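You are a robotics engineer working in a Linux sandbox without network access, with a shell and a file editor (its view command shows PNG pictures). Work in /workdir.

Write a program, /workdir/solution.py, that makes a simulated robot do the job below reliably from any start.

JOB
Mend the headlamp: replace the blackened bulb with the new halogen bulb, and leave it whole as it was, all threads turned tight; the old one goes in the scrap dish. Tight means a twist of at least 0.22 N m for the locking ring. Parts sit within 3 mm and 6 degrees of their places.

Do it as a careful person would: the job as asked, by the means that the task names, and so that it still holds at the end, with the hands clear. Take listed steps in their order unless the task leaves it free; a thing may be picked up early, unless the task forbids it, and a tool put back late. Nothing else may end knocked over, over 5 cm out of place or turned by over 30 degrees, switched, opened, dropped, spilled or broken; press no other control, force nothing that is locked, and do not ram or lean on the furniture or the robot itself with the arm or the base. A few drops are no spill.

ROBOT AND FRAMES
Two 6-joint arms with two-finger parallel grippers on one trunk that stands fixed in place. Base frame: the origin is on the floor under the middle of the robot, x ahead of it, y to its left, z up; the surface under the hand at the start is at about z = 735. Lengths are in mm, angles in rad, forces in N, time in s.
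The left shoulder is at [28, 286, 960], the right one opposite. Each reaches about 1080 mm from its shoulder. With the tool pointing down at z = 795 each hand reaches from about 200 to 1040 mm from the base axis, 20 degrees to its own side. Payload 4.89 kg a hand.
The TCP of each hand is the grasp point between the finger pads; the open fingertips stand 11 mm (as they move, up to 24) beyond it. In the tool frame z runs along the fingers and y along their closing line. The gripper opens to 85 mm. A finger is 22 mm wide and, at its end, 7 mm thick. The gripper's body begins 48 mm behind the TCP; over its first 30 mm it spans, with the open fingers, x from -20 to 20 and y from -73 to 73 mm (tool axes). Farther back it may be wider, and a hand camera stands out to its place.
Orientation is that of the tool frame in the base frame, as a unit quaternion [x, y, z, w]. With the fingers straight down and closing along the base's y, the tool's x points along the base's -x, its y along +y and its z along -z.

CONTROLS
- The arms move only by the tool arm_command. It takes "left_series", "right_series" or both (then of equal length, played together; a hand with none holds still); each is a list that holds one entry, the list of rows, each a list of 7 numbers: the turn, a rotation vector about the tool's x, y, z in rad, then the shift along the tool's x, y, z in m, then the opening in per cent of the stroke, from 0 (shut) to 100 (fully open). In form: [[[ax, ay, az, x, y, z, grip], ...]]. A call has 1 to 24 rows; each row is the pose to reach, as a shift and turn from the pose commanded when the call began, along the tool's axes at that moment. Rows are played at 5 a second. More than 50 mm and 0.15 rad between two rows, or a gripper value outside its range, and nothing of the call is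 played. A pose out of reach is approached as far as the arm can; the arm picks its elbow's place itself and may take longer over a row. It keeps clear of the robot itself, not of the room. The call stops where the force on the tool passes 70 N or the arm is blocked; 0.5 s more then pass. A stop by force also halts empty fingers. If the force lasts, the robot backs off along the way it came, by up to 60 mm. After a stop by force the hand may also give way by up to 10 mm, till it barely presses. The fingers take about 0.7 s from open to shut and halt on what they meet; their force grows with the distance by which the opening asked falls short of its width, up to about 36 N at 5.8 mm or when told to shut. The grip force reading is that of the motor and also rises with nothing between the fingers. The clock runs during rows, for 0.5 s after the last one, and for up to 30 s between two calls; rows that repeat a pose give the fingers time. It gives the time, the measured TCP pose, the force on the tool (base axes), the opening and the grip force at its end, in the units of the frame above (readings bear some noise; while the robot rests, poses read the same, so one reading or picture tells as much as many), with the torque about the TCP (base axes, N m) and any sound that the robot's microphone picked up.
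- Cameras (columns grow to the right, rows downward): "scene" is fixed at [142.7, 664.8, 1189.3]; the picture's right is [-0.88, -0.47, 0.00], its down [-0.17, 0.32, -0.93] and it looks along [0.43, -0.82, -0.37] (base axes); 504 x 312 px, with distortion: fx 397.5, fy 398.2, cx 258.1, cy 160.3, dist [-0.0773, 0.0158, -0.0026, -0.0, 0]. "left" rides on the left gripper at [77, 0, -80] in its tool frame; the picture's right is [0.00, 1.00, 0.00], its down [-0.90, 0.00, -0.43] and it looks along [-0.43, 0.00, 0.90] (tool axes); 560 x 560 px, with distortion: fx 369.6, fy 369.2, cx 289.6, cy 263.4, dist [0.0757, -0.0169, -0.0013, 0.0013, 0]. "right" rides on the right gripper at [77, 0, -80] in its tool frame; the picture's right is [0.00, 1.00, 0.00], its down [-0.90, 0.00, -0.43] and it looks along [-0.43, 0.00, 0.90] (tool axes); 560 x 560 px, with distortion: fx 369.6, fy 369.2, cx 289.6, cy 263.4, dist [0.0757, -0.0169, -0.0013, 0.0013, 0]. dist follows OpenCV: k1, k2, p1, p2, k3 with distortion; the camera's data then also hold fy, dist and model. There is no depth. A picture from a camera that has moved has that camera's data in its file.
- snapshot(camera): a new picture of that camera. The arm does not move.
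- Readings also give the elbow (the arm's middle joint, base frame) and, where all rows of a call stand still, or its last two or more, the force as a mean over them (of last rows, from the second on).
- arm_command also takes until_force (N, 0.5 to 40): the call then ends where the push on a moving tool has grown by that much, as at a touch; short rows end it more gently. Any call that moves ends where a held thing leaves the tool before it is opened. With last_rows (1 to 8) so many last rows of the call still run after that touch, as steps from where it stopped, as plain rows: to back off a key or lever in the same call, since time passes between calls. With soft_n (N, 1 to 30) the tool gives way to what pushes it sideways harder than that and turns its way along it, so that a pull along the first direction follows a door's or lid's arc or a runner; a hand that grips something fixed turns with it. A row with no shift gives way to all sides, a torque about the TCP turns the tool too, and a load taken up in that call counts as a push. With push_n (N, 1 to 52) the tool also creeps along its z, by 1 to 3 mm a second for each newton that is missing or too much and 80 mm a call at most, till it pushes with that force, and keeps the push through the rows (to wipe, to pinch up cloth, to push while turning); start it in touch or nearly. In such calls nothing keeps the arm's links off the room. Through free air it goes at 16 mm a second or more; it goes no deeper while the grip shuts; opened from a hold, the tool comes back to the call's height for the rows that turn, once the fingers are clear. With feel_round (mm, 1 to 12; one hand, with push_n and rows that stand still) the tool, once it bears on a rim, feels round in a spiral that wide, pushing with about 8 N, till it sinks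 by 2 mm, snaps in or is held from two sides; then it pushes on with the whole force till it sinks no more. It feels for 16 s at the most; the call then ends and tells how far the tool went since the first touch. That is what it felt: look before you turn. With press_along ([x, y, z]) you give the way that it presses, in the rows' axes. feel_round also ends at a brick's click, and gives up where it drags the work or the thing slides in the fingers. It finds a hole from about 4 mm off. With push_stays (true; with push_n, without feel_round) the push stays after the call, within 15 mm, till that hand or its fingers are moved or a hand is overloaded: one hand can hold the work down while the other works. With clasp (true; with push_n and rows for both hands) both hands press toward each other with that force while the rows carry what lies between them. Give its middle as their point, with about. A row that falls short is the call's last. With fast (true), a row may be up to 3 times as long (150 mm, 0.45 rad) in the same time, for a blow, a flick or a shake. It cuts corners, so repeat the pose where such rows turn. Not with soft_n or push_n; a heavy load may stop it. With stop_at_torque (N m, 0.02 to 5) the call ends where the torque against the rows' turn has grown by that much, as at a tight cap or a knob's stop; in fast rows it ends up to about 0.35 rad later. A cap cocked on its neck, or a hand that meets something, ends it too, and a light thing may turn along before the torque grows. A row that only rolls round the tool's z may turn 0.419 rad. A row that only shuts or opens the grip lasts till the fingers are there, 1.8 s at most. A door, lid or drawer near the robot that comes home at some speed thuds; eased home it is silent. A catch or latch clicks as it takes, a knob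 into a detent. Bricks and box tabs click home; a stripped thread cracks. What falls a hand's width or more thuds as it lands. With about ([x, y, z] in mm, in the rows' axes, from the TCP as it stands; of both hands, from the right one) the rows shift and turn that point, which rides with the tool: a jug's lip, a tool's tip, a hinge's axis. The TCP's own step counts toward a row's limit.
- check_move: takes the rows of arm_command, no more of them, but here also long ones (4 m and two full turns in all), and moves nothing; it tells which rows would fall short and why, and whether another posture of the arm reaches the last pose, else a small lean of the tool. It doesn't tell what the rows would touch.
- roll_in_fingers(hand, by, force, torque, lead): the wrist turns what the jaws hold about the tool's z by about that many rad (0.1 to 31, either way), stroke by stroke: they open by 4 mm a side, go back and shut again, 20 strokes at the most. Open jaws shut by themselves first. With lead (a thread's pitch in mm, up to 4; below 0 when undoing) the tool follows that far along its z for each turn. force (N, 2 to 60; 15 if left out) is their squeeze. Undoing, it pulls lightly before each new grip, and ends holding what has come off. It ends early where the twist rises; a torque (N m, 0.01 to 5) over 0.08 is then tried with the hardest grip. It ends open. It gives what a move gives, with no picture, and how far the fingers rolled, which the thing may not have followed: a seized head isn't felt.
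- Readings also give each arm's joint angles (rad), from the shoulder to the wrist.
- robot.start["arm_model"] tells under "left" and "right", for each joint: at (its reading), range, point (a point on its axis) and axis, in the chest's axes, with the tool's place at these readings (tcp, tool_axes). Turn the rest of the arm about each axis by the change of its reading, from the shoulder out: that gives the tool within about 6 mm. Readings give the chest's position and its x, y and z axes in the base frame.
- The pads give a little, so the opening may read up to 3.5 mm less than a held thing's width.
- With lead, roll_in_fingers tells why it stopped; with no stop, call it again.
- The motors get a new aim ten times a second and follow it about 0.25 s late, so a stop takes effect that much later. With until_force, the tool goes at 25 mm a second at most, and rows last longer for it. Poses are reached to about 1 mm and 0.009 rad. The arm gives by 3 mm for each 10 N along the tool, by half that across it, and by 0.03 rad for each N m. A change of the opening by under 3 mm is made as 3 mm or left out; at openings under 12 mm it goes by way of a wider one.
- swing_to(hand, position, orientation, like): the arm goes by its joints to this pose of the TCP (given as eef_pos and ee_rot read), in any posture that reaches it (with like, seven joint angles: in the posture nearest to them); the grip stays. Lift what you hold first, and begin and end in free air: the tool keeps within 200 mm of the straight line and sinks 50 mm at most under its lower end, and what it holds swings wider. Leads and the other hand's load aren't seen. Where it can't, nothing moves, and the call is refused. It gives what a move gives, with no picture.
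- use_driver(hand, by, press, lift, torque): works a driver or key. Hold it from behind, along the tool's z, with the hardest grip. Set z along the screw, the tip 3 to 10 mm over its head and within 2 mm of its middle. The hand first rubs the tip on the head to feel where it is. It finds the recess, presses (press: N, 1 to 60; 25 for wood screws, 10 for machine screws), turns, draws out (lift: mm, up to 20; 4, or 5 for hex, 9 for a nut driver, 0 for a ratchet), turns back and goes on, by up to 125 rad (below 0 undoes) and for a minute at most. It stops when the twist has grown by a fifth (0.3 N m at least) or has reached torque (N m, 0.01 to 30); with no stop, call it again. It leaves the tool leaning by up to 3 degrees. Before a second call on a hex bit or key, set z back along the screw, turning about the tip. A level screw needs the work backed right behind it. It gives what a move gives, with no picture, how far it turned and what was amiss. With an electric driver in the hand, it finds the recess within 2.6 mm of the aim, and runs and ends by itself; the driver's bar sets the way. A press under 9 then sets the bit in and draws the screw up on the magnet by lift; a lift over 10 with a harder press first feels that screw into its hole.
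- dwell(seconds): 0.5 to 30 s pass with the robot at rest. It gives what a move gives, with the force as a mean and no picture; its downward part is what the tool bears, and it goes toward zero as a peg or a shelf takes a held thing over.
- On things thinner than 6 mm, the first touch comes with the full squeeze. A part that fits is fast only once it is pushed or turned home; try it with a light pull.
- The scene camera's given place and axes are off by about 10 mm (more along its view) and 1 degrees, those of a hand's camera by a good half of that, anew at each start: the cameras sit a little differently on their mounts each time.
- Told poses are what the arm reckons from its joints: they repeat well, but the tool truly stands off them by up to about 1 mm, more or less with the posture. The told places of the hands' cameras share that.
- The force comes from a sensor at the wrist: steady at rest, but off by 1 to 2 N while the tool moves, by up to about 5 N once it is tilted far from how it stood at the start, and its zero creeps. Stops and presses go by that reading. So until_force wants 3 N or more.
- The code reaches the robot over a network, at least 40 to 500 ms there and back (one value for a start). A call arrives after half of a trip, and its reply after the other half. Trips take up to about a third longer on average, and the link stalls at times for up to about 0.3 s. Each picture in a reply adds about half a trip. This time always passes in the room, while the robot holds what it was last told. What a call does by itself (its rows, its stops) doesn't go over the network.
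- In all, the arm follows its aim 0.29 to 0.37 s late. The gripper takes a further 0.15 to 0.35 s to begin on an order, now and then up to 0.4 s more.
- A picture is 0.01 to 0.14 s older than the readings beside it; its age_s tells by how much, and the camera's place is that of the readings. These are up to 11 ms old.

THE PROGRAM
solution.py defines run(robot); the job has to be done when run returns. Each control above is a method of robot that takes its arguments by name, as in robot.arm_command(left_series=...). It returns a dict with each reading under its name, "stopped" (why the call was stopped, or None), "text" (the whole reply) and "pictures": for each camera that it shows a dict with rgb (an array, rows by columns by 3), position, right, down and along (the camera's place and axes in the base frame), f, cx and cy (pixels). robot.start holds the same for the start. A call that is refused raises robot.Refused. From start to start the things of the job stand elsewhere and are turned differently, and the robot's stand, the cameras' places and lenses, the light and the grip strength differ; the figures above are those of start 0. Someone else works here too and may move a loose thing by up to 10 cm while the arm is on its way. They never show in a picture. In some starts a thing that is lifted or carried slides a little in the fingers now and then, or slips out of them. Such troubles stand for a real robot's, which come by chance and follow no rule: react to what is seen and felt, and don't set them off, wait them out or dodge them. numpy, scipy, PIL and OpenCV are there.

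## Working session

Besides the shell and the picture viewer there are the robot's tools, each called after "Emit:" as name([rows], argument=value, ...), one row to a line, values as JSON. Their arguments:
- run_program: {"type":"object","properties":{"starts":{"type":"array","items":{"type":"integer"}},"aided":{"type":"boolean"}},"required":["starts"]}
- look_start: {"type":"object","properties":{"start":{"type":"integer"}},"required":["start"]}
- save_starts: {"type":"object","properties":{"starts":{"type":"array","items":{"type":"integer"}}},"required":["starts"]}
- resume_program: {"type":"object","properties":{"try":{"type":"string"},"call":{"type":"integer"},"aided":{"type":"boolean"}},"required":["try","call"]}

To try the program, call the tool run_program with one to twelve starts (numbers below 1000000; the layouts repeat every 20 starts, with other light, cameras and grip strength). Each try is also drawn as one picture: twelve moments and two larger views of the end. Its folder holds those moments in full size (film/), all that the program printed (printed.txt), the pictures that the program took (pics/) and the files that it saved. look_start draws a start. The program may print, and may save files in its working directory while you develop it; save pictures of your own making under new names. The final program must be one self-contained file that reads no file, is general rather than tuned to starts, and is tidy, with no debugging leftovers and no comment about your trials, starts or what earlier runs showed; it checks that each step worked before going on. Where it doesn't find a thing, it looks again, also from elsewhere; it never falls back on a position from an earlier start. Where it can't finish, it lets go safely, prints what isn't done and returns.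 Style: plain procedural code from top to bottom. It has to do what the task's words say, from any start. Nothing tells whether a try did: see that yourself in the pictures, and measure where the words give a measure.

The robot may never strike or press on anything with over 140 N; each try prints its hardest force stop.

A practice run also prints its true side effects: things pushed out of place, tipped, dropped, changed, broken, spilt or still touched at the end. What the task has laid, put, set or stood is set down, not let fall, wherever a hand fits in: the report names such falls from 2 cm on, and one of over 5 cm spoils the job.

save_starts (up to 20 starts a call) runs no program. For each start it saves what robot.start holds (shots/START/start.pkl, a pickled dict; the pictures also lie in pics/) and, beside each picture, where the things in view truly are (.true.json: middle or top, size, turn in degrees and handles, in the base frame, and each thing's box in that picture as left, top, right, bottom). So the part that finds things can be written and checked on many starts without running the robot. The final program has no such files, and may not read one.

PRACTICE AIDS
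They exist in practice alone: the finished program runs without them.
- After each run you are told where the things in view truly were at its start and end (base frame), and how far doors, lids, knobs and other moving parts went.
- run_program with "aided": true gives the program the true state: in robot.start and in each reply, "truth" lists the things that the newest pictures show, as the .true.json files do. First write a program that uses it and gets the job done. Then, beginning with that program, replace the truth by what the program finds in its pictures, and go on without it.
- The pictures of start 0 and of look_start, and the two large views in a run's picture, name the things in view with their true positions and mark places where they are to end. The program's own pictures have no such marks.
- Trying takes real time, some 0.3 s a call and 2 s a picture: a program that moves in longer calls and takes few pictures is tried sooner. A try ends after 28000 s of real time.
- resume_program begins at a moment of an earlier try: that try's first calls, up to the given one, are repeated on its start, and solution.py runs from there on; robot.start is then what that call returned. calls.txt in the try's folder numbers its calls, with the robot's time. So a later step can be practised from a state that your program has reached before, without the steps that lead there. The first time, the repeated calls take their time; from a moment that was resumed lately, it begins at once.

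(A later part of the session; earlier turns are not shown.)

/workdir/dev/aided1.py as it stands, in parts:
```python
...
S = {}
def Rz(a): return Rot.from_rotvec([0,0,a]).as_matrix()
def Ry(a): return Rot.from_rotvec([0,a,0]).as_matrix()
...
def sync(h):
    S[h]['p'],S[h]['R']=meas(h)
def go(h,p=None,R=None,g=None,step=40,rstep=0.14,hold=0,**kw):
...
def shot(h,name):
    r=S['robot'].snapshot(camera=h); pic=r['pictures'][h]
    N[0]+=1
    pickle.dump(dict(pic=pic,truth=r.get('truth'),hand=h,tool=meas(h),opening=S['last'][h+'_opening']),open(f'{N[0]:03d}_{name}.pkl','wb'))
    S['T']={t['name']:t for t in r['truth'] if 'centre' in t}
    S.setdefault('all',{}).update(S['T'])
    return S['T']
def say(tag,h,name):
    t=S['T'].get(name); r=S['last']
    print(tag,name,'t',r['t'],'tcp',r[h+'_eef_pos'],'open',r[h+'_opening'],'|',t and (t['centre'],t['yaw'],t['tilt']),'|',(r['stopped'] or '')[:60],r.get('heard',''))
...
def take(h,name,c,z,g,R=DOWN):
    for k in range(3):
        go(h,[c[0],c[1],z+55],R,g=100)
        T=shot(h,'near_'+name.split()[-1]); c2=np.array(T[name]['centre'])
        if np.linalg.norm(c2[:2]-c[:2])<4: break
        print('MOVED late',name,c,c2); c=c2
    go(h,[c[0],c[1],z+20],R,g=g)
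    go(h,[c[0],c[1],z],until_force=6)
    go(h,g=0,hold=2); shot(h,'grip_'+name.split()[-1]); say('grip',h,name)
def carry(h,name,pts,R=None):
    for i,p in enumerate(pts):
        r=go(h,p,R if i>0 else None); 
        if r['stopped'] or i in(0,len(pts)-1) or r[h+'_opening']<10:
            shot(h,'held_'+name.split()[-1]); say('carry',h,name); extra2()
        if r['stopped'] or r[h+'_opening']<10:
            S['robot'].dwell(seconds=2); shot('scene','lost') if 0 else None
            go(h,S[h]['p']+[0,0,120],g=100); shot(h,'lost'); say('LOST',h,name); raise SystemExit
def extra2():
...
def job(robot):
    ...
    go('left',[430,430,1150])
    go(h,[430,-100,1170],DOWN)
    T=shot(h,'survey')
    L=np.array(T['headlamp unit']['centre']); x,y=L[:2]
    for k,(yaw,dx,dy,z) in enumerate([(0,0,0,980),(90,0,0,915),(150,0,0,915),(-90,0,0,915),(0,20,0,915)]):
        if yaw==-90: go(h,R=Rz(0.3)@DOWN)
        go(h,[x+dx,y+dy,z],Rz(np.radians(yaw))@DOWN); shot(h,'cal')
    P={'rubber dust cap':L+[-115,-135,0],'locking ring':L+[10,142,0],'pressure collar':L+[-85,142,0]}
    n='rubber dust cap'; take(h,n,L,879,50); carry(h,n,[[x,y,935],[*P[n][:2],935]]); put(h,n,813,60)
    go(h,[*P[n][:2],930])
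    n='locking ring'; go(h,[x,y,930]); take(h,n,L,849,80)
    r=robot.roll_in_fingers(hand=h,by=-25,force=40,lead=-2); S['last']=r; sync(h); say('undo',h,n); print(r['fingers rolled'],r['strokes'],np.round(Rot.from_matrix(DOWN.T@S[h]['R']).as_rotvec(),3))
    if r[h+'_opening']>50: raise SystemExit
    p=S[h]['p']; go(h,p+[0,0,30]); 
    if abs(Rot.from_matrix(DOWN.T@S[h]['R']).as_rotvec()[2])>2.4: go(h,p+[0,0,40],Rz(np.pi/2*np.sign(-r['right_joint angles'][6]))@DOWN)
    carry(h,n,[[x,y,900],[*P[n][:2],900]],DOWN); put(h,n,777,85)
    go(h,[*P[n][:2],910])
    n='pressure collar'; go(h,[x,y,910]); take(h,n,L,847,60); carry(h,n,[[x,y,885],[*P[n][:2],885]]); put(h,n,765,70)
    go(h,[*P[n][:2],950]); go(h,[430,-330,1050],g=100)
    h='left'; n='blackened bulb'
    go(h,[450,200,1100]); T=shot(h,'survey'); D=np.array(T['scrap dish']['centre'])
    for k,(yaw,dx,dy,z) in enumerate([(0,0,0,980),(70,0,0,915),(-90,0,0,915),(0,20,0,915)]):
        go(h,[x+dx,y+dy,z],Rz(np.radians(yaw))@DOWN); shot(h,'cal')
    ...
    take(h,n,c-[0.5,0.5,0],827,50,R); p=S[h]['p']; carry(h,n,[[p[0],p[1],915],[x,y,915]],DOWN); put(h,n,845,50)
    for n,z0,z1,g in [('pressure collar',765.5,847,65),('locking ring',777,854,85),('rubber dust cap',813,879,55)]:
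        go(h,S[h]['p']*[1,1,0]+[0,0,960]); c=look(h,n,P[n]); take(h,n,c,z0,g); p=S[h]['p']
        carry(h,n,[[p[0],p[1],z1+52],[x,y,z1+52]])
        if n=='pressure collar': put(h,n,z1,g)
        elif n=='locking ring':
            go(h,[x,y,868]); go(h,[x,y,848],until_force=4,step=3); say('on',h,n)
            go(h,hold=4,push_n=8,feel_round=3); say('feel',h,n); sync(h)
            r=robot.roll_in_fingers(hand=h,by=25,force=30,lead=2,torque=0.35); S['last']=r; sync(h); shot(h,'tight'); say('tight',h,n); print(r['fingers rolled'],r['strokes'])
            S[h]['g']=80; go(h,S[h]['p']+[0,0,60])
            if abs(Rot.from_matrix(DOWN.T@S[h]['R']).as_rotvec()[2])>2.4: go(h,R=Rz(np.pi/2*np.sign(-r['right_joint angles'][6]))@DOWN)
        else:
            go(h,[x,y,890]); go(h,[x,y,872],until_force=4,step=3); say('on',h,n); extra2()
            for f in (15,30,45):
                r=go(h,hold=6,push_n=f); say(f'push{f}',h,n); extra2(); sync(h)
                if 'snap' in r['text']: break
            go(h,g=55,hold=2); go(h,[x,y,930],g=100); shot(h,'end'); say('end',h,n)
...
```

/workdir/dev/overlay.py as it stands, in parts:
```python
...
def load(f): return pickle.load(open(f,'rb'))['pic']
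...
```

View /workdir/tmp/m.png

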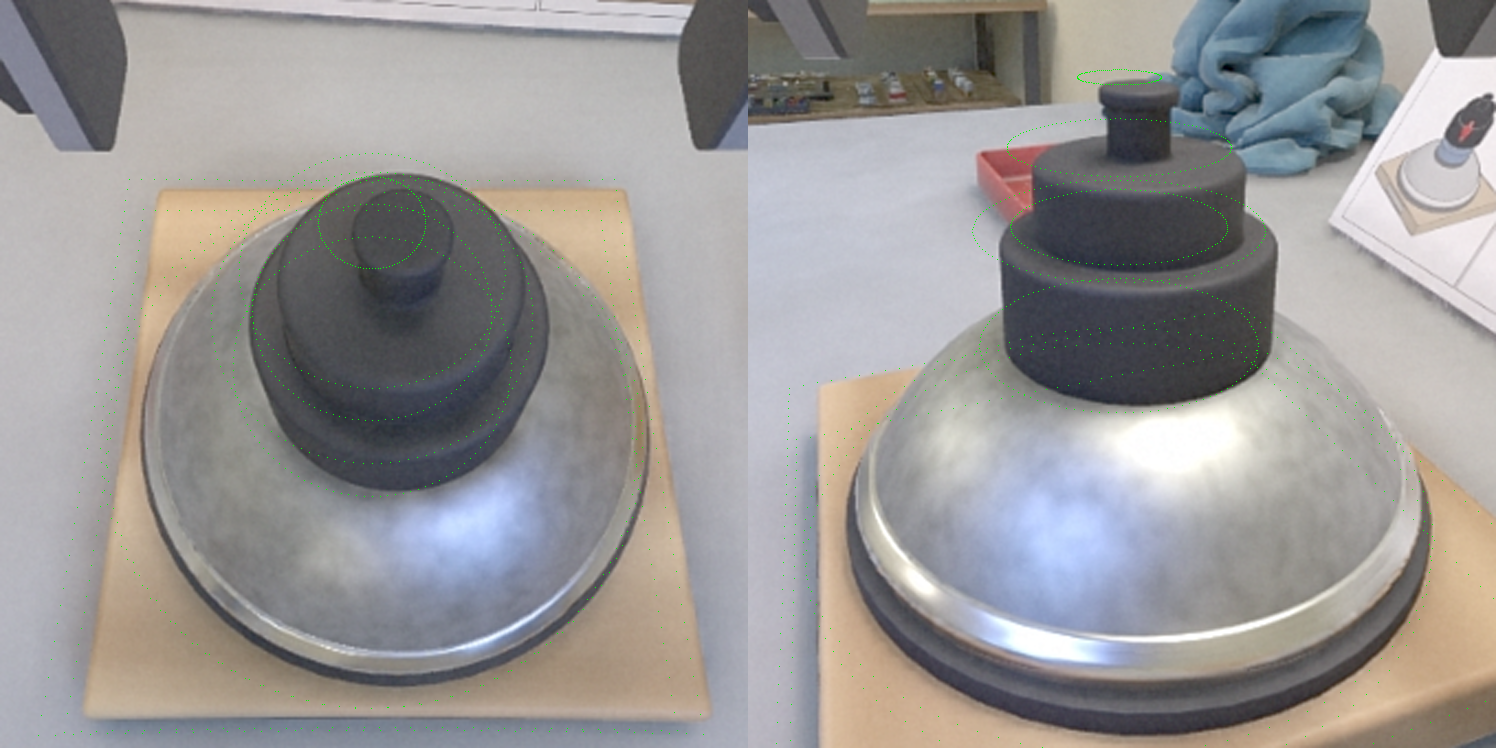

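```bash
cd /workdir; cat > dev/fitlib.py <<'E'
import numpy as np, cv2
from scipy.spatial.transform import Rotation
EYE = np.eye(3)
UP = np.array([0.0, 0.0, 1.0])

def turn(v):
    return Rotation.from_rotvec(v).as_matrix()

def unit(v):
    return v / np.maximum(np.linalg.norm(v, axis=-1, keepdims=True), 1e-9)

def fingertip(opening):
    return np.sqrt(57.05 ** 2 - (opening / 2 - 5) ** 2) - 32.0

def make_view(pic, fix, tool, opening):
    u, _, vt = np.linalg.svd(np.array([pic["right"], pic["down"], pic["along"]], float).T)
    rgb = cv2.GaussianBlur(pic["rgb"].astype(np.float32) / 255, (0, 0), 0.8)
    return dict(place=np.array(pic["position"], float), axes=u @ vt, fix=fix, tool=tool, opening=opening,
                lens=(pic["f"], pic["fy"], pic["cx"], pic["cy"]), dist=np.array(pic["dist"], float),
                rgb=rgb, img=np.sqrt(rgb))

def camera(view, fix=None):
    fix = view["fix"] if fix is None else fix
    return view["place"] + view["axes"] @ fix[:3], view["axes"] @ turn(fix[3:])

def project(view, points, fix=None):
    place, axes = camera(view, fix)
    q = (points - place) @ axes
    depth = np.maximum(q[..., 2], 1.0)
    x, y = np.clip(q[..., 0] / depth, -1.2, 1.2), np.clip(q[..., 1] / depth, -1.2, 1.2)
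    r = x * x + y * y
    k1, k2, p1, p2, k3 = view["dist"]
    k = 1 + r * (k1 + r * (k2 + r * k3))
    fx, fy, cx, cy = view["lens"]
    return np.stack([fx * (x * k + 2 * p1 * x * y + p2 * (r + 2 * x * x)) + cx,
                     fy * (y * k + p1 * (r + 2 * y * y) + 2 * p2 * x * y) + cy], -1)

def sample(img, uv):
    grid = uv.reshape(-1, uv.shape[-2], 2).astype(np.float32)
    out = cv2.remap(img, grid, None, cv2.INTER_LINEAR, borderMode=cv2.BORDER_REPLICATE)
    return out.reshape(*uv.shape[:-1], -1)

def inside(shape, p, margin=0.4):
    r, z = np.hypot(p[..., 0], p[..., 1]), p[..., 2]
    hit = np.zeros(r.shape, bool)
    for bore, radius, z0, z1 in shape.get("tubes", []) + shape.get("hidden", []):
        hit |= (r < radius - margin) & (r > bore + margin * np.sign(bore - 0.1)) & (z > z0 + margin) & (z < z1 - margin)
    for x, y, dx, dy, z0, z1 in shape.get("boxes", []):
        hit |= (abs(p[..., 0] - x) < dx - margin) & (abs(p[..., 1] - y) < dy - margin) & (z > z0 + margin) & (z < z1 - margin)
    return hit

def behind_fingers(view, points):
    tcp, axes = view["tool"]
    eye = (camera(view)[0] - tcp) @ axes
    p = (points - tcp) @ axes
    half, tip = view["opening"] / 2, fingertip(view["opening"])
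    hit = np.zeros(len(p), bool)
    for x in (13.0, 6.0, 0.0, -6.0, -13.0):
        s = (x - eye[0]) / np.minimum(p[:, 0] - eye[0], -1e-6)
        y, z = abs(eye[1] + s * (p[:, 1] - eye[1])), eye[2] + s * (p[:, 2] - eye[2])
        outer = half + 10 + 0.6 * np.clip(tip - 8 - z, 0, 70)
        hit |= (s < 1.03) & (z < tip + 2) & (y < outer) & ((y > half - 1.5) | (z < tip - 42))
    return hit

def outline(shape, eye):
    pts, tan = [], []
    def circle(r, z):
        a = np.linspace(0, 2 * np.pi, int(np.clip(2.5 * r, 24, 90)), endpoint=False)
        pts.append(np.stack([r * np.cos(a), r * np.sin(a), z + 0 * a], 1))
        tan.append(np.stack([-np.sin(a), np.cos(a), 0 * a], 1))
    def line(a, b):
        a, b = np.array(a, float), np.array(b, float)
        length = np.linalg.norm(b - a)
        if length > 3:
            n = int(np.clip(length / 2.2, 2, 24))
            pts.append(a + np.linspace(0.12, 0.88, n)[:, None] * (b - a))
            tan.append(np.tile((b - a) / length, (n, 1)))
    far, way = np.hypot(eye[0], eye[1]), np.arctan2(eye[1], eye[0])
    for r, z in shape.get("rims", []):
        circle(r, z)
    for bore, r, z0, z1 in shape.get("tubes", []):
        if far > r:
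            for a in (way + np.arccos(r / far), way - np.arccos(r / far)):
                line([r * np.cos(a), r * np.sin(a), z0], [r * np.cos(a), r * np.sin(a), z1])
    for a, b in shape.get("lines", []):
        line(a, b)
    pts, tan = np.concatenate(pts), np.concatenate(tan)
    ray = pts[:, None] + unit(eye - pts)[:, None] * np.geomspace(0.8, 170, 56)[:, None]
    seen = ~inside(shape, ray).any(1)
    return pts[seen], tan[seen]

def visible_edges(view, shape, pose):
    pos, rot = pose
    pts, tan = outline(shape, (camera(view)[0] - pos) @ rot)
    world = pts @ rot.T + pos
    uv = project(view, world)
    along = project(view, world + 0.5 * tan @ rot.T) - uv
    h, w = view["img"].shape[:2]
    keep = (uv > 3).all(1) & (uv[:, 0] < w - 4) & (uv[:, 1] < h - 4) & ~behind_fingers(view, world)
    along = unit(along[keep])
    return pts[keep], uv[keep], np.stack([-along[:, 1], along[:, 0]], 1)

def nearest_edges(view, uv, normal, reach):
    d = np.arange(-reach - 1, reach + 1.01, 0.5)
    profile = sample(view["img"], uv[:, None] + d[:, None] * normal[:, None])
    grad = np.linalg.norm(profile[:, 2:] - profile[:, :-2], axis=2)
    d = d[1:-1]
    peak = (grad[:, 1:-1] >= grad[:, 2:]) & (grad[:, 1:-1] > grad[:, :-2])
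    merit = peak * np.minimum(grad[:, 1:-1], 0.1) * np.exp(-(d[1:-1] / reach) ** 2)
    i, j = np.arange(len(uv)), merit.argmax(1) + 1
    a, b, c = grad[i, j - 1], grad[i, j], grad[i, j + 1]
    shift = d[j] + np.clip(0.25 * (a - c) / np.minimum(a - 2 * b + c, -1e-6), -0.5, 0.5)
    return shift, np.where(merit.max(1) > 0, np.clip((b - 0.012) / 0.05, 0, 1), 0)

def square(hx, hy, z, x=0, y=0):
    c = [(x - hx, y - hy, z), (x + hx, y - hy, z), (x + hx, y + hy, z), (x - hx, y + hy, z)]
    return [(c[i], c[i - 1]) for i in range(4)]

def stack(*parts):
    out = {}
    for shape, dz in parts:
        for key, items in shape.items():
            for it in items:
                if key == "lines": new = tuple((p[0], p[1], p[2] + dz) for p in it)
                elif key == "rims": new = (it[0], it[1] + dz)
                else: new = (*it[:-2], it[-2] + dz, it[-1] + dz)
                out.setdefault(key, []).append(new)
    return out
E
cat > dev/dimfit.py <<'E'
import sys,pickle,glob; sys.path.insert(0,'dev')
from fitlib import *
DOWN=np.diag([-1.,1,-1])
def loadv(f,fix,opening=85.):
    d=pickle.load(open(f,'rb')); pic=d['pic']
    if 'tool' in d: return make_view(pic,fix,d['tool'],d['opening'])
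    A=np.array([pic['right'],pic['down'],pic['along']]).T
    At=np.array([[0,1,0],[-0.9035,0,-0.4285],[-0.4285,0,0.9035]]).T
    R=A@At.T
    return make_view(pic,fix,(pic['position']-R@[77.4,0,-80.5],R),opening)
def show(v,shape,pose,half=150,sc=2.4,zc=60,gam=0.7,col=(0,255,0)):
    c=project(v,pose[0]+pose[1]@[0,0,zc]).astype(int); c=np.clip(c,0,559)
    im=cv2.copyMakeBorder((255*v['rgb'][:,:,::-1]**gam).astype(np.uint8),half,half,half,half,0)[c[1]:c[1]+2*half,c[0]:c[0]+2*half]
    im=cv2.resize(im,None,fx=sc,fy=sc,interpolation=cv2.INTER_CUBIC)
    pts,uv,n=visible_edges(v,shape,pose)
    for u in (uv-c+half+0.5)*sc-0.5: cv2.circle(im,(int(round(u[0])),int(round(u[1]))),1,col,-1)
    return im[::-1,::-1]
def grid(ims,cols):
    ims=list(ims)
    while len(ims)%cols: ims.append(np.zeros_like(ims[0]))
    return np.vstack([np.hstack(ims[i:i+cols]) for i in range(0,len(ims),cols)])
def dimfit(items,P,free,reaches,verbose=True):
    """items: (view, fn(P)->(shape,pose)); P dict incl. f0..f5; free: name->sigma"""
    names=list(free); P0=dict(P); P=dict(P)
    fx=lambda P:np.array([P[f'f{i}'] for i in range(6)])
    for reach in reaches:
        H=np.diag([1/free[n]**2 for n in names]); b=np.array([(P0[n]-P[n])/free[n]**2 for n in names]); allr=[];allw=[]
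        for v,fn in items:
            v['fix']=fx(P); shape,pose=fn(P)
            pts,uv,n=visible_edges(v,shape,pose)
            s,w=nearest_edges(v,uv,n,reach); w=w/(1+(s/(0.3*reach))**2)**2
            J=np.zeros((len(uv),len(names)))
            for k,nm in enumerate(names):
                e=min(free[nm]*0.01,0.02); Q=dict(P); Q[nm]+=e
                sh2,po2=fn(Q)
                if sh2==shape: p2=pts
                else:
                    a,_=outline({**sh2,'hidden':[],'boxes':[]} ,(camera(v)[0]-pose[0])@pose[1]) if 0 else outline(sh2,(camera(v)[0]-pose[0])@pose[1])
                    dd=np.linalg.norm(pts[:,None]-a[None],axis=2); p2=np.where((dd.min(1)<0.05)[:,None],a[dd.argmin(1)],pts)
                J[:,k]=((project(v,p2@po2[1].T+po2[0],fx(Q))-uv)*n).sum(1)/e
            H+=(J*w[:,None]).T@J*0.3; b+=(J*w[:,None]).T@s*0.3; allr.append(s);allw.append(w)
        d=np.linalg.solve(H,b)
        for k,nm in enumerate(names): P[nm]+=d[k]
        r=np.concatenate(allr);w=np.concatenate(allw)
    sd=np.sqrt(np.diag(np.linalg.inv(H)))
    if verbose: print('rms',round(np.sqrt((w*r*r).sum()/w.sum()),3),'w',round(w.mean(),2),' '.join(f'{n}={P[n]:.{4 if n in("f3","f4","f5","yaw") else 2}f}({s:.2f})' for n,s in zip(names,sd)))
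    for v,_ in items: v['fix']=fx(P)
    return P
E
cat > tmp/f1.py <<'E'
import sys; sys.path.insert(0,'dev')
from dimfit import *
fs=sorted(glob.glob('runs/014_start0/cal*.pkl'))+sorted(glob.glob('runs/003_start0/cap*.pkl'))
P=dict(f0=-4.,f1=2,f2=0,f3=0,f4=0,f5=0,x=515,y=-85,z=735,yaw=0,bh=85,bz=19,rr=80,rz0=20,rz1=25,c0=66,cr=35.5,c1=95,cr2=26.5,c2=115,kr=9.75,c3=133)
def fn(P):
    sh=dict(boxes=[(0,0,P['bh'],P['bh'],0,P['bz'])],lines=square(P['bh'],P['bh'],P['bz']),
      tubes=[(0,P['cr'],P['c0'],P['c1']),(0,P['cr2'],P['c1'],P['c2'])],
      hidden=[(0,P['rr'],P['rz0'],P['rz1']),(0,76,24,34),(0,70,30,43),(0,60,40,53),(0,48,50,61),(0,36,58,67),(0,9,110,133)],
      rims=[(P['rr'],P['rz0']),(P['rr'],P['rz1']),(P['cr'],P['c0']),(P['cr'],P['c1']),(P['cr2'],P['c2']),(P['kr'],P['c3'])])
    return sh,(np.array([P['x'],P['y'],P['z']]),turn([0,0,P['yaw']]))
items=[(loadv(f,np.zeros(6)),fn) for f in fs]
F=dict(f0=5,f1=5,f2=5,f3=.01,f4=.01,f5=.01,x=5,y=5,yaw=.05)
P=dimfit(items,P,F,[20,20,14,14,10,8,6])
F.update(bh=2,bz=3,rr=2,rz0=3,rz1=3,c0=3,cr=2,c1=3,cr2=2,c2=3,kr=2,c3=3)
P=dimfit(items,P,F,[8,6,6,4,4,3,3,2,2])
pickle.dump(P,open('tmp/P0.pkl','wb'))
cv2.imwrite('tmp/m.png',grid([show(items[i][0],*fn(P),half=180,sc=1.7) for i in (1,3,11)],3))
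E
python3 tmp/f1.py
```

```text
rms 1.287 w 0.2 f0=-4.48(0.37) f1=3.66(0.20) f2=-8.38(0.16) f3=0.0091(0.00) f4=0.0265(0.00) f5=-0.0057(0.00) x=514.69(0.06) y=-85.06(0.06) yaw=0.0153(0.00)
rms 0.398 w 0.23 f0=-1.57(0.42) f1=1.51(0.34) f2=-8.83(0.99) f3=0.0036(0.00) f4=0.0262(0.00) f5=-0.0056(0.00) x=514.17(0.05) y=-85.84(0.06) yaw=0.0131(0.00) bh=84.46(0.39) bz=19.21(0.44) rr=77.80(0.35) rz0=20.57(0.56) rz1=23.35(0.60) c0=67.27(0.47) cr=35.54(0.17) c1=94.70(0.29) cr2=26.91(0.16) c2=114.56(0.31) kr=9.93(0.24) c3=132.79(0.43)
```

View /workdir/tmp/m.png

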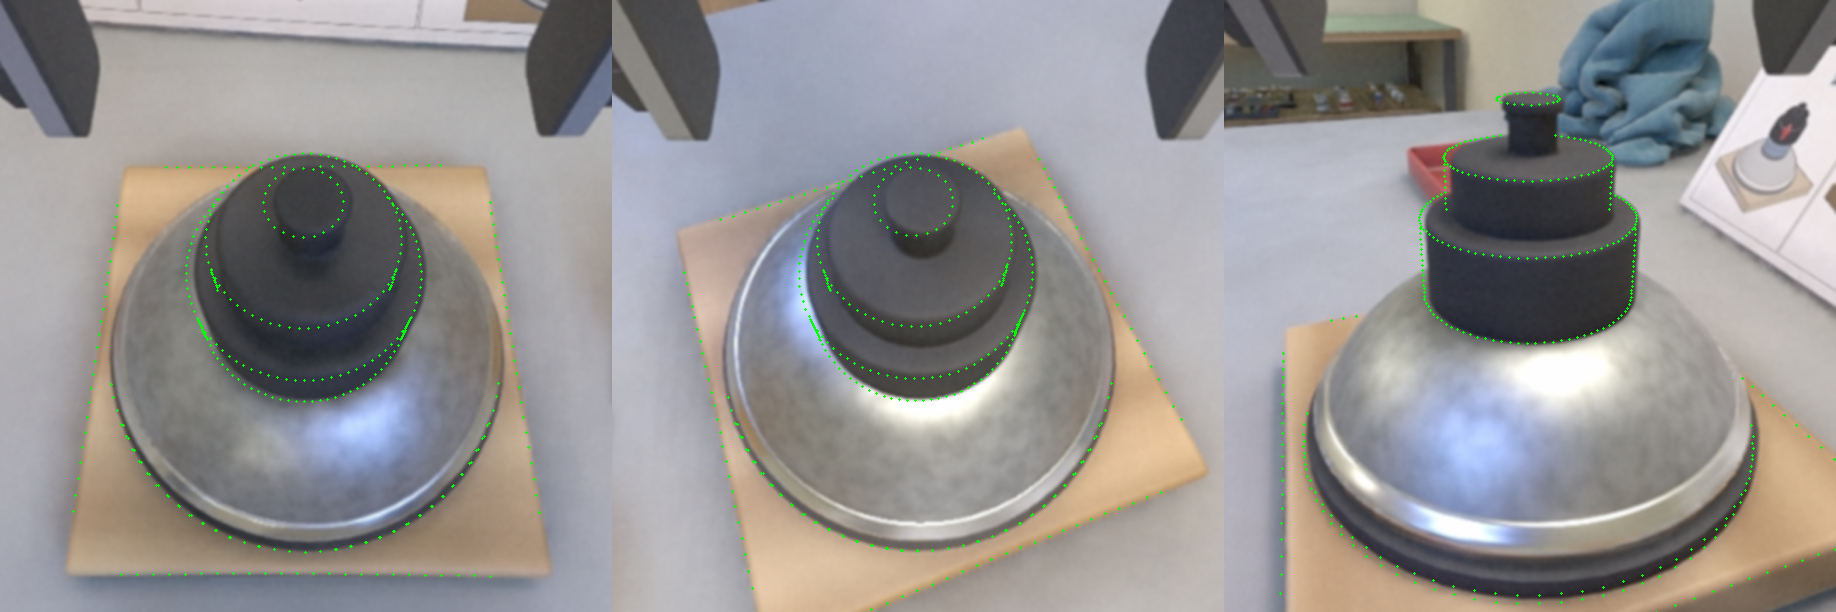

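```bash
cd /workdir; cat >> dev/fitlib.py <<'E'

def edge_maps(view):
    if "edges" not in view:
        gx = cv2.Sobel(view["img"], cv2.CV_32F, 1, 0) / 8
        gy = cv2.Sobel(view["img"], cv2.CV_32F, 0, 1) / 8
        xx, yy, xy = (gx * gx).sum(2), (gy * gy).sum(2), (gx * gy).sum(2)
        maps = []
        for a in np.arange(12) * np.pi / 12:
            across = np.sqrt(np.maximum((xx - yy) * np.cos(2 * a) + 2 * xy * np.sin(2 * a) - 0.6 * (xx + yy), 0) * 2.5)
            maps.append(np.clip((across - 0.008) / 0.05, 0, 1))
        view["edges"] = np.array(maps, np.float32)
    return view["edges"]

def best_shift(view, uv, normal, span):
    maps = edge_maps(view)
    way = np.round(np.arctan2(normal[:, 1], normal[:, 0]) / np.pi * 12).astype(int) % 12
    total = np.zeros((2 * span + 1, 2 * span + 1), np.float32)
    h, w = maps.shape[1:]
    for k, (u, v) in zip(way, np.round(uv).astype(int)):
        u0, u1, v0, v1 = max(u - span, 0), min(u + span + 1, w), max(v - span, 0), min(v + span + 1, h)
        total[v0 - v + span:v1 - v + span, u0 - u + span:u1 - u + span] += maps[k, v0:v1, u0:u1]
    total = cv2.GaussianBlur(total, (0, 0), 1.0) / max(len(uv), 1)
    v, u = np.unravel_index(total.argmax(), total.shape)
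    return np.array([u - span, v - span], float), float(total.max())
E
python3 - <<'E'
s=open('/workdir/dev/dimfit.py').read()
s=s.replace("            s,w=nearest_edges(v,uv,n,reach); w=w/(1+(s/(0.3*reach))**2)**2\n","""            if reach>12:
                sh,_=best_shift(v,uv,n,reach); s,w=nearest_edges(v,uv+sh,n,4); s=s+n@sh
            else:
                s,w=nearest_edges(v,uv,n,reach); w=w/(1+(s/(0.5*reach))**2)**2
""")
open('/workdir/dev/dimfit.py','w').write(s)
s=open('/workdir/tmp/f1.py').read()
s=s.replace("P=dimfit(items,P,F,[20,20,14,14,10,8,6])","""def fc(P):
    sh,po=fn(P); sh=dict(sh); sh['rims']=sh['rims'][2:]; sh['lines']=[]; return sh,po
P=dimfit([(v,fc) for v,_ in items],P,F,[30,30,15,8,6,4])
P=dimfit(items,P,F,[8,6,4])""").replace("[8,6,6,4,4,3,3,2,2]","[6,6,4,4,3,3,3,2,2,2]")
open('/workdir/tmp/f1.py','w').write(s)
E
python3 tmp/f1.py
```

```text
rms 0.607 w 0.68 f0=3.65(0.50) f1=0.01(0.21) f2=-11.20(0.16) f3=-0.0024(0.00) f4=0.0081(0.00) f5=-0.0005(0.00) x=514.16(0.04) y=-86.00(0.04) yaw=0.0001(0.05)
rms 0.829 w 0.59 f0=3.30(0.21) f1=0.54(0.13) f2=-12.18(0.10) f3=0.0002(0.00) f4=0.0100(0.00) f5=-0.0043(0.00) x=514.01(0.03) y=-86.04(0.03) yaw=0.0043(0.00)
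rms 0.35 w 0.63 f0=3.70(0.21) f1=0.08(0.21) f2=-10.00(0.63) f3=-0.0007(0.00) f4=0.0079(0.00) f5=-0.0008(0.00) x=514.14(0.03) y=-86.03(0.03) yaw=0.0010(0.00) bh=85.01(0.25) bz=18.92(0.30) rr=78.26(0.23) rz0=21.50(0.35) rz1=26.80(0.28) c0=66.08(0.25) cr=35.48(0.11) c1=93.88(0.20) cr2=26.22(0.11) c2=114.25(0.21) kr=9.86(0.10) c3=132.68(0.26)
```

View /workdir/tmp/m.png

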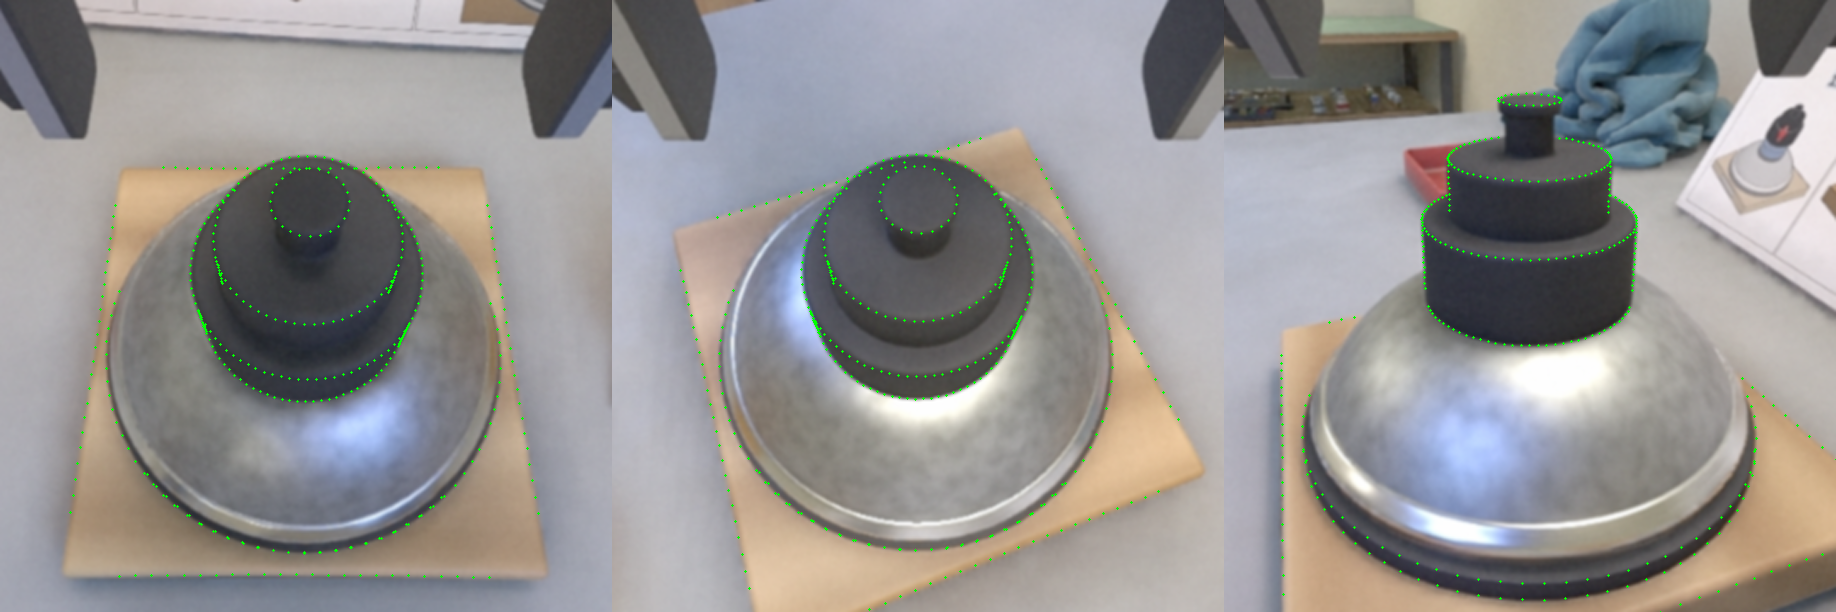

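```bash
cd /workdir; cat > tmp/f2.py <<'E'
import sys; sys.path.insert(0,'dev')
from dimfit import *
P0=pickle.load(open('tmp/P0.pkl','rb'))
B={k:P0[k] for k in ['f0','f1','f2','f3','f4','f5','x','y','z']}
po=lambda P:(np.array([P['x'],P['y'],P['z']]),turn([0,0,P.get('yaw',0)]))
G=lambda p:[loadv(f,np.zeros(6)) for f in sorted(glob.glob(p))]
ims=[]
def run(vs,fn,P,F,idx,zc,half=85,sc=2.7):
    P={**B,**P}
    P=dimfit([(v,fn) for v in vs],P,F,[6,5,4,4,3,3,2,2,2])
    for i in idx: ims.append(show(vs[i],*fn(P),half=half,sc=sc,zc=zc,gam=0.6))
    return P
def neck(P): return dict(tubes=[(13,P['nr'],P['n0'],P['n1']),(24,P['tr'],P['n1'],P['t1'])],hidden=[(13,25,60,P['fl'])],rims=[(P['nr'],P['n0']),(P['nr'],P['n1']),(P['tr'],P['t1']),(P['ti'],P['t1']),(P['hr'],P['fl'])])
N=dict(nr=30.5,n0=67,n1=71.5,tr=26.5,t1=84,ti=24,hr=13.3,fl=77)
N=run(G('runs/008_start0/seat*.pkl'),lambda P:(neck(P),po(P)),N,dict(x=1,y=1,**{k:2 for k in N}),[1,4],78,half=100,sc=2.3)
def ring(P): return dict(tubes=[(24,P['r'],P['z0'],P['z1']),(P['ri'],P['r2'],P['z1'],P['z2'])],hidden=[(17,30,P['z1']-4,P['z1']),(0,16,80,101)],rims=[(P['r'],P['z0']),(P['r'],P['z1']),(P['r2'],P['z2']),(P['ri'],P['z2'])])
Q=dict(r=30.5,z0=72,z1=90,r2=22.4,ri=17,z2=105)
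run(G('runs/004_start0/ring*.pkl'),lambda P:(ring(P),po(P)),Q,dict(x=1,y=1,**{k:2 for k in Q}),[1,2],90,half=100,sc=2.3)
def col(P): return dict(tubes=[(13,P['r'],P['z0'],P['z1']),(P['ri'],P['r2'],P['z1'],P['z2'])],hidden=[(0,26,70,84)],rims=[(P['r'],P['z1']),(P['r2'],P['z2']),(P['ri'],P['z2'])])
Q=dict(r=23,z0=82,z1=85,r2=16.2,ri=13,z2=101)
run(G('runs/007_start0/col*.pkl'),lambda P:(col(P),po(P)),Q,dict(x=1,y=1,**{k:2 for k in Q if k!='z0'}),[1,2],90,half=100,sc=2.3)
def bulb(P):
    a,b,w,z2,z3=P['a'],P['b'],P['w'],P['z2'],P['z3']
    L=[]
    for p,q in [((a,-w),(a,w)),((-a,-w),(-a,w)),((-w,b),(w,b))]:
        L+=[((*p,z2),(*p,z3)),((*q,z2),(*q,z3)),((*p,z3),(*q,z3))]
    return dict(tubes=[(0,P['r2'],P['z0'],P['z1'])],hidden=[(0,P['r'],P['z0']-4,P['z0']),(0,P['r3'],P['z1'],z2)],
        boxes=[(a,0,.8,w,z2,z3),(-a,0,.8,w,z2,z3),(0,b,w,.8,z2,z3)],lines=L,rims=[(P['r'],P['z0']),(P['r2'],P['z0']),(P['r2'],P['z1']),(P['r3'],z2)])
Q=dict(r=21.5,z0=82,r2=11.55,z1=92.5,r3=11,z2=95,z3=108,a=8.2,b=8,w=3.9)
R=run(G('runs/007_start0/old*.pkl'),lambda P:(bulb(P),po(P)),{**Q,'yaw':0},dict(x=1,y=1,yaw=.05,**{k:1.5 for k in Q}),[1,2],90,half=77,sc=2.987)
Q={k:R[k] for k in Q}
vs=G('runs/003_start0/bulb*.pkl')
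R=run(vs,lambda P:(bulb(P),po(P)),{**Q,'yaw':-.26,'x':519.3,'y':-265,'z':717},dict(x=1,y=1,z=2,yaw=.05,**{k:1.5 for k in Q if k!='z3'}),[1,3],90,half=77,sc=2.987)
def block(P): return dict(boxes=[(0,0,P['h0'],P['h0'],0,P['z0']),(0,0,P['h1'],P['h1'],0,P['z1'])],hidden=[(0,21.5,58,64),(0,11.5,58,90)],lines=square(P['h0'],P['h0'],P['z0'])+square(P['h1'],P['h1'],P['z1']))
Q=dict(h0=40,z0=6,h1=26,z1=58)
run(vs,lambda P:(block(P),po(P)),{**Q,'yaw':-.26,'x':R['x'],'y':R['y']},dict(x=1,y=1,yaw=.05,**{k:2 for k in Q}),[1,3],50,half=153,sc=1.503)
ims=[cv2.resize(np.ascontiguousarray(i),(460,460)) for i in ims]
cv2.imwrite('tmp/m.png',grid(ims,4))
E
python3 tmp/f2.py
```

```text
rms 0.392 w 0.63 x=514.25(0.04) y=-85.93(0.04) nr=31.79(0.04) n0=70.24(0.19) n1=70.32(0.20) tr=26.80(0.06) t1=82.84(0.11) ti=23.98(0.06) hr=14.24(0.08) fl=74.55(0.22)
rms 0.392 w 0.63 x=514.30(0.07) y=-85.81(0.07) r=30.77(0.07) z0=71.88(0.21) z1=88.21(0.16) r2=21.99(0.10) ri=16.50(0.10) z2=104.49(0.13)
rms 0.346 w 0.71 x=514.51(0.08) y=-85.65(0.07) r=23.14(0.08) z1=85.38(0.16) r2=16.26(0.09) ri=13.09(0.09) z2=100.63(0.14)
rms 0.379 w 0.61 x=514.27(0.07) y=-86.05(0.07) yaw=-0.0040(0.01) r=21.86(0.08) z0=82.06(0.18) r2=12.02(0.09) z1=92.89(0.24) r3=11.88(0.12) z2=94.51(0.24) z3=108.84(0.30) a=8.32(0.18) b=7.68(0.24) w=3.95(0.13)
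rms 0.491 w 0.49 x=518.80(0.06) y=-264.41(0.06) z=716.34(0.24) yaw=-0.2677(0.01) r=21.78(0.07) z0=81.67(0.27) r2=12.09(0.07) z1=93.05(0.29) r3=11.55(0.12) z2=94.75(0.30) a=7.95(0.13) b=8.29(0.20) w=3.86(0.09)
rms 0.38 w 0.57 x=518.72(0.06) y=-264.45(0.06) yaw=-0.2629(0.00) h0=40.01(0.07) z0=3.57(0.18) h1=27.06(0.05) z1=57.38(0.10)
```

View /workdir/tmp/m.png

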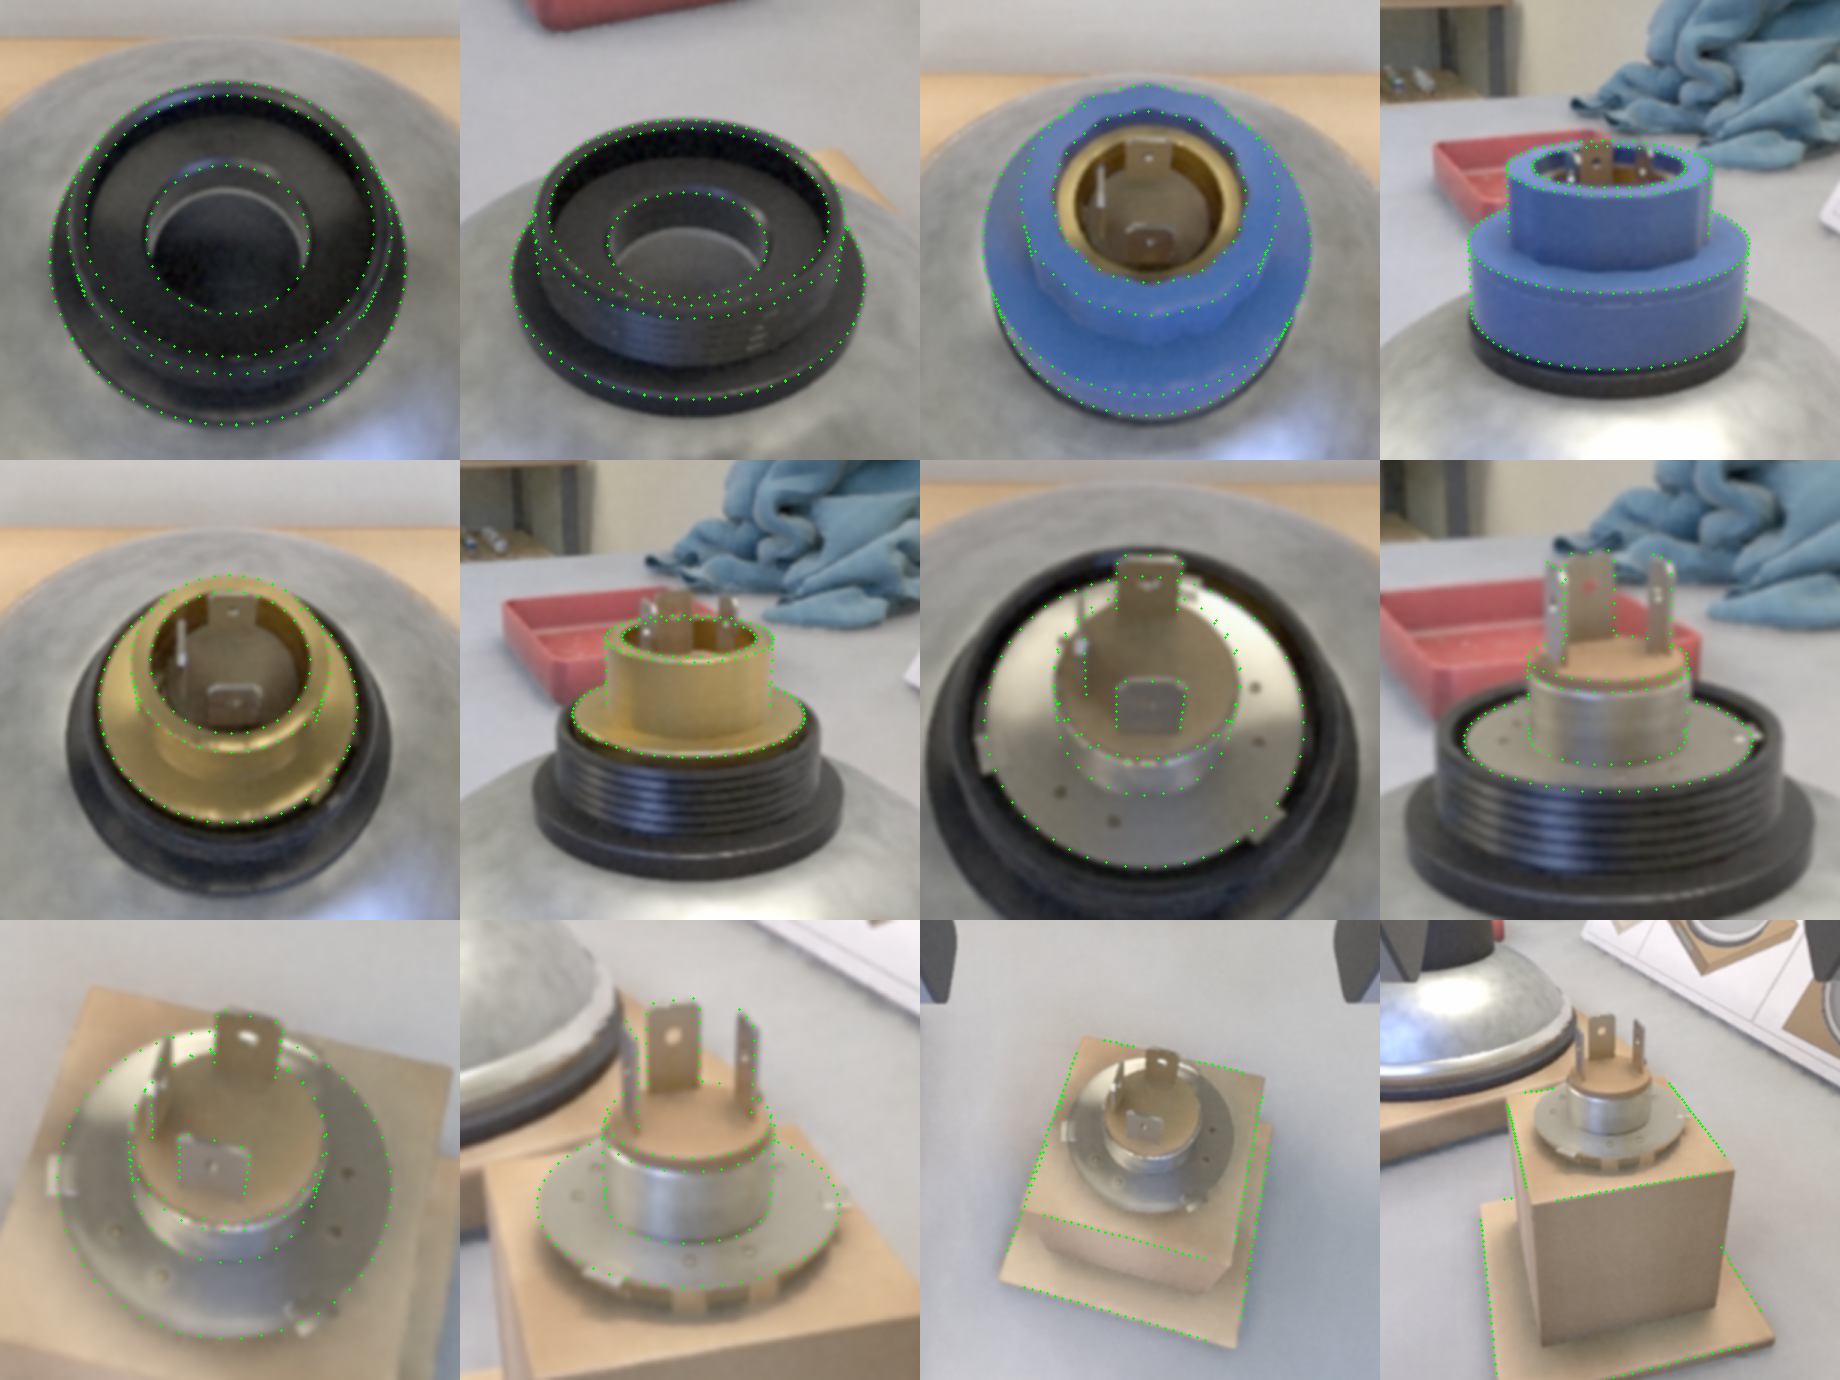

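```bash
cd /workdir; python3 - <<'E'
s=open('dev/aided1.py').read()
s=s.replace("N=[0]\n","""N=[0]
import builtins
def print(*a):
    with open('log.txt','a') as f: builtins.print(*a,file=f)
def hold(L):
    u=np.array([-1,1,0])/2**.5
    R=Rz(np.radians(-45))@Ry(np.radians(-28))@DOWN
    tcp=np.array([L[0],L[1],755])+u*105-R@[11,0,24.6]
    go('left',tcp+u*60+[0,0,150],R,g=0)
    go('left',tcp+[0,0,12]); go('left',tcp-[0,0,8],until_force=5,step=4); print('hold dz',S['last']['left_eef_pos'][2]-tcp[2])
    go('left',hold=6,push_n=25,push_stays=True,press_along=list(R.T@[0,0,-1.]))
def unhold():
    sync('left'); go('left',S['left']['p']+[-20,20,80]); go('left',[400,400,1100],DOWN,g=100)
""")
s=s.replace("take(h,n,L,879,50); carry(h,n,[[x,y,935]","""take(h,n,L,879,50); hold(L)
    for dz in range(3,24,2):
        r=go(h,[x,y,879+dz],hold=1); print('pull',dz,r[h+'_eef_pos'][2],r[h+'_wrist_force'],r.get('heard'))
        if r.get('heard'): break
    unhold(); carry(h,n,[[x,y,935]""")
s=s.replace("""    r=robot.roll_in_fingers(hand=h,by=-25,force=40,lead=-2); S['last']=r; sync(h); say('undo',h,n); print(r['fingers rolled'],r['strokes'],np.round(Rot.from_matrix(DOWN.T@S[h]['R']).as_rotvec(),3))
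""","""    for k in range(1,6):
        r=go(h,R=Rz(0.02*k)@DOWN,hold=1); print('loosen',k,r[h+'_ft_torque'][2],r.get('heard'))
    for k in range(3):
        r=robot.roll_in_fingers(hand=h,by=-12,force=40,lead=-2); S['last']=r; sync(h); say('undo',h,n); print(r['fingers rolled'],r['strokes'],np.round(Rot.from_matrix(DOWN.T@S[h]['R']).as_rotvec(),3),r['right_joint angles'][6])
        if r[h+'_opening']<50: break
    S[h]['g']=0
""")
s=s.replace("""            r=robot.roll_in_fingers(hand=h,by=25,force=30,lead=2,torque=0.35); S['last']=r; sync(h); shot(h,'tight'); say('tight',h,n); print(r['fingers rolled'],r['strokes'])
""","""            for k in range(3):
                r=robot.roll_in_fingers(hand=h,by=14,force=30,lead=2,torque=0.35); S['last']=r; sync(h); shot(h,'tight'); say('tight',h,n); print(r['fingers rolled'],r['strokes'])
                if r['stopped']: break
""")
s=s.replace("if abs(Rot.from_matrix(DOWN.T@S[h]['R']).as_rotvec()[2])>2.4: go(h,p+[0,0,40],Rz(np.pi/2*np.sign(-r['right_joint angles'][6]))@DOWN)","go(h,p+[0,0,40],Rz(r['right_joint angles'][6]*0.6)@S[h]['R'])")
s=s.replace("if abs(Rot.from_matrix(DOWN.T@S[h]['R']).as_rotvec()[2])>2.4: go(h,R=Rz(np.pi/2*np.sign(-r['right_joint angles'][6]))@DOWN)","go(h,R=Rz(r['right_joint angles'][6]*0.6)@S[h]['R'])")
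s=s.replace("S['robot'].dwell(seconds=2); shot('scene','lost') if 0 else None","print(S['robot'].dwell(seconds=2).get('heard'))")
s=s.replace("say('LOST',h,name); raise SystemExit","say('LOST',h,name); builtins.print('LOST',name); raise SystemExit")
open('dev/aided2.py','w').write(s); open('solution.py','w').write(s)
E
```

```text
(no output)
```

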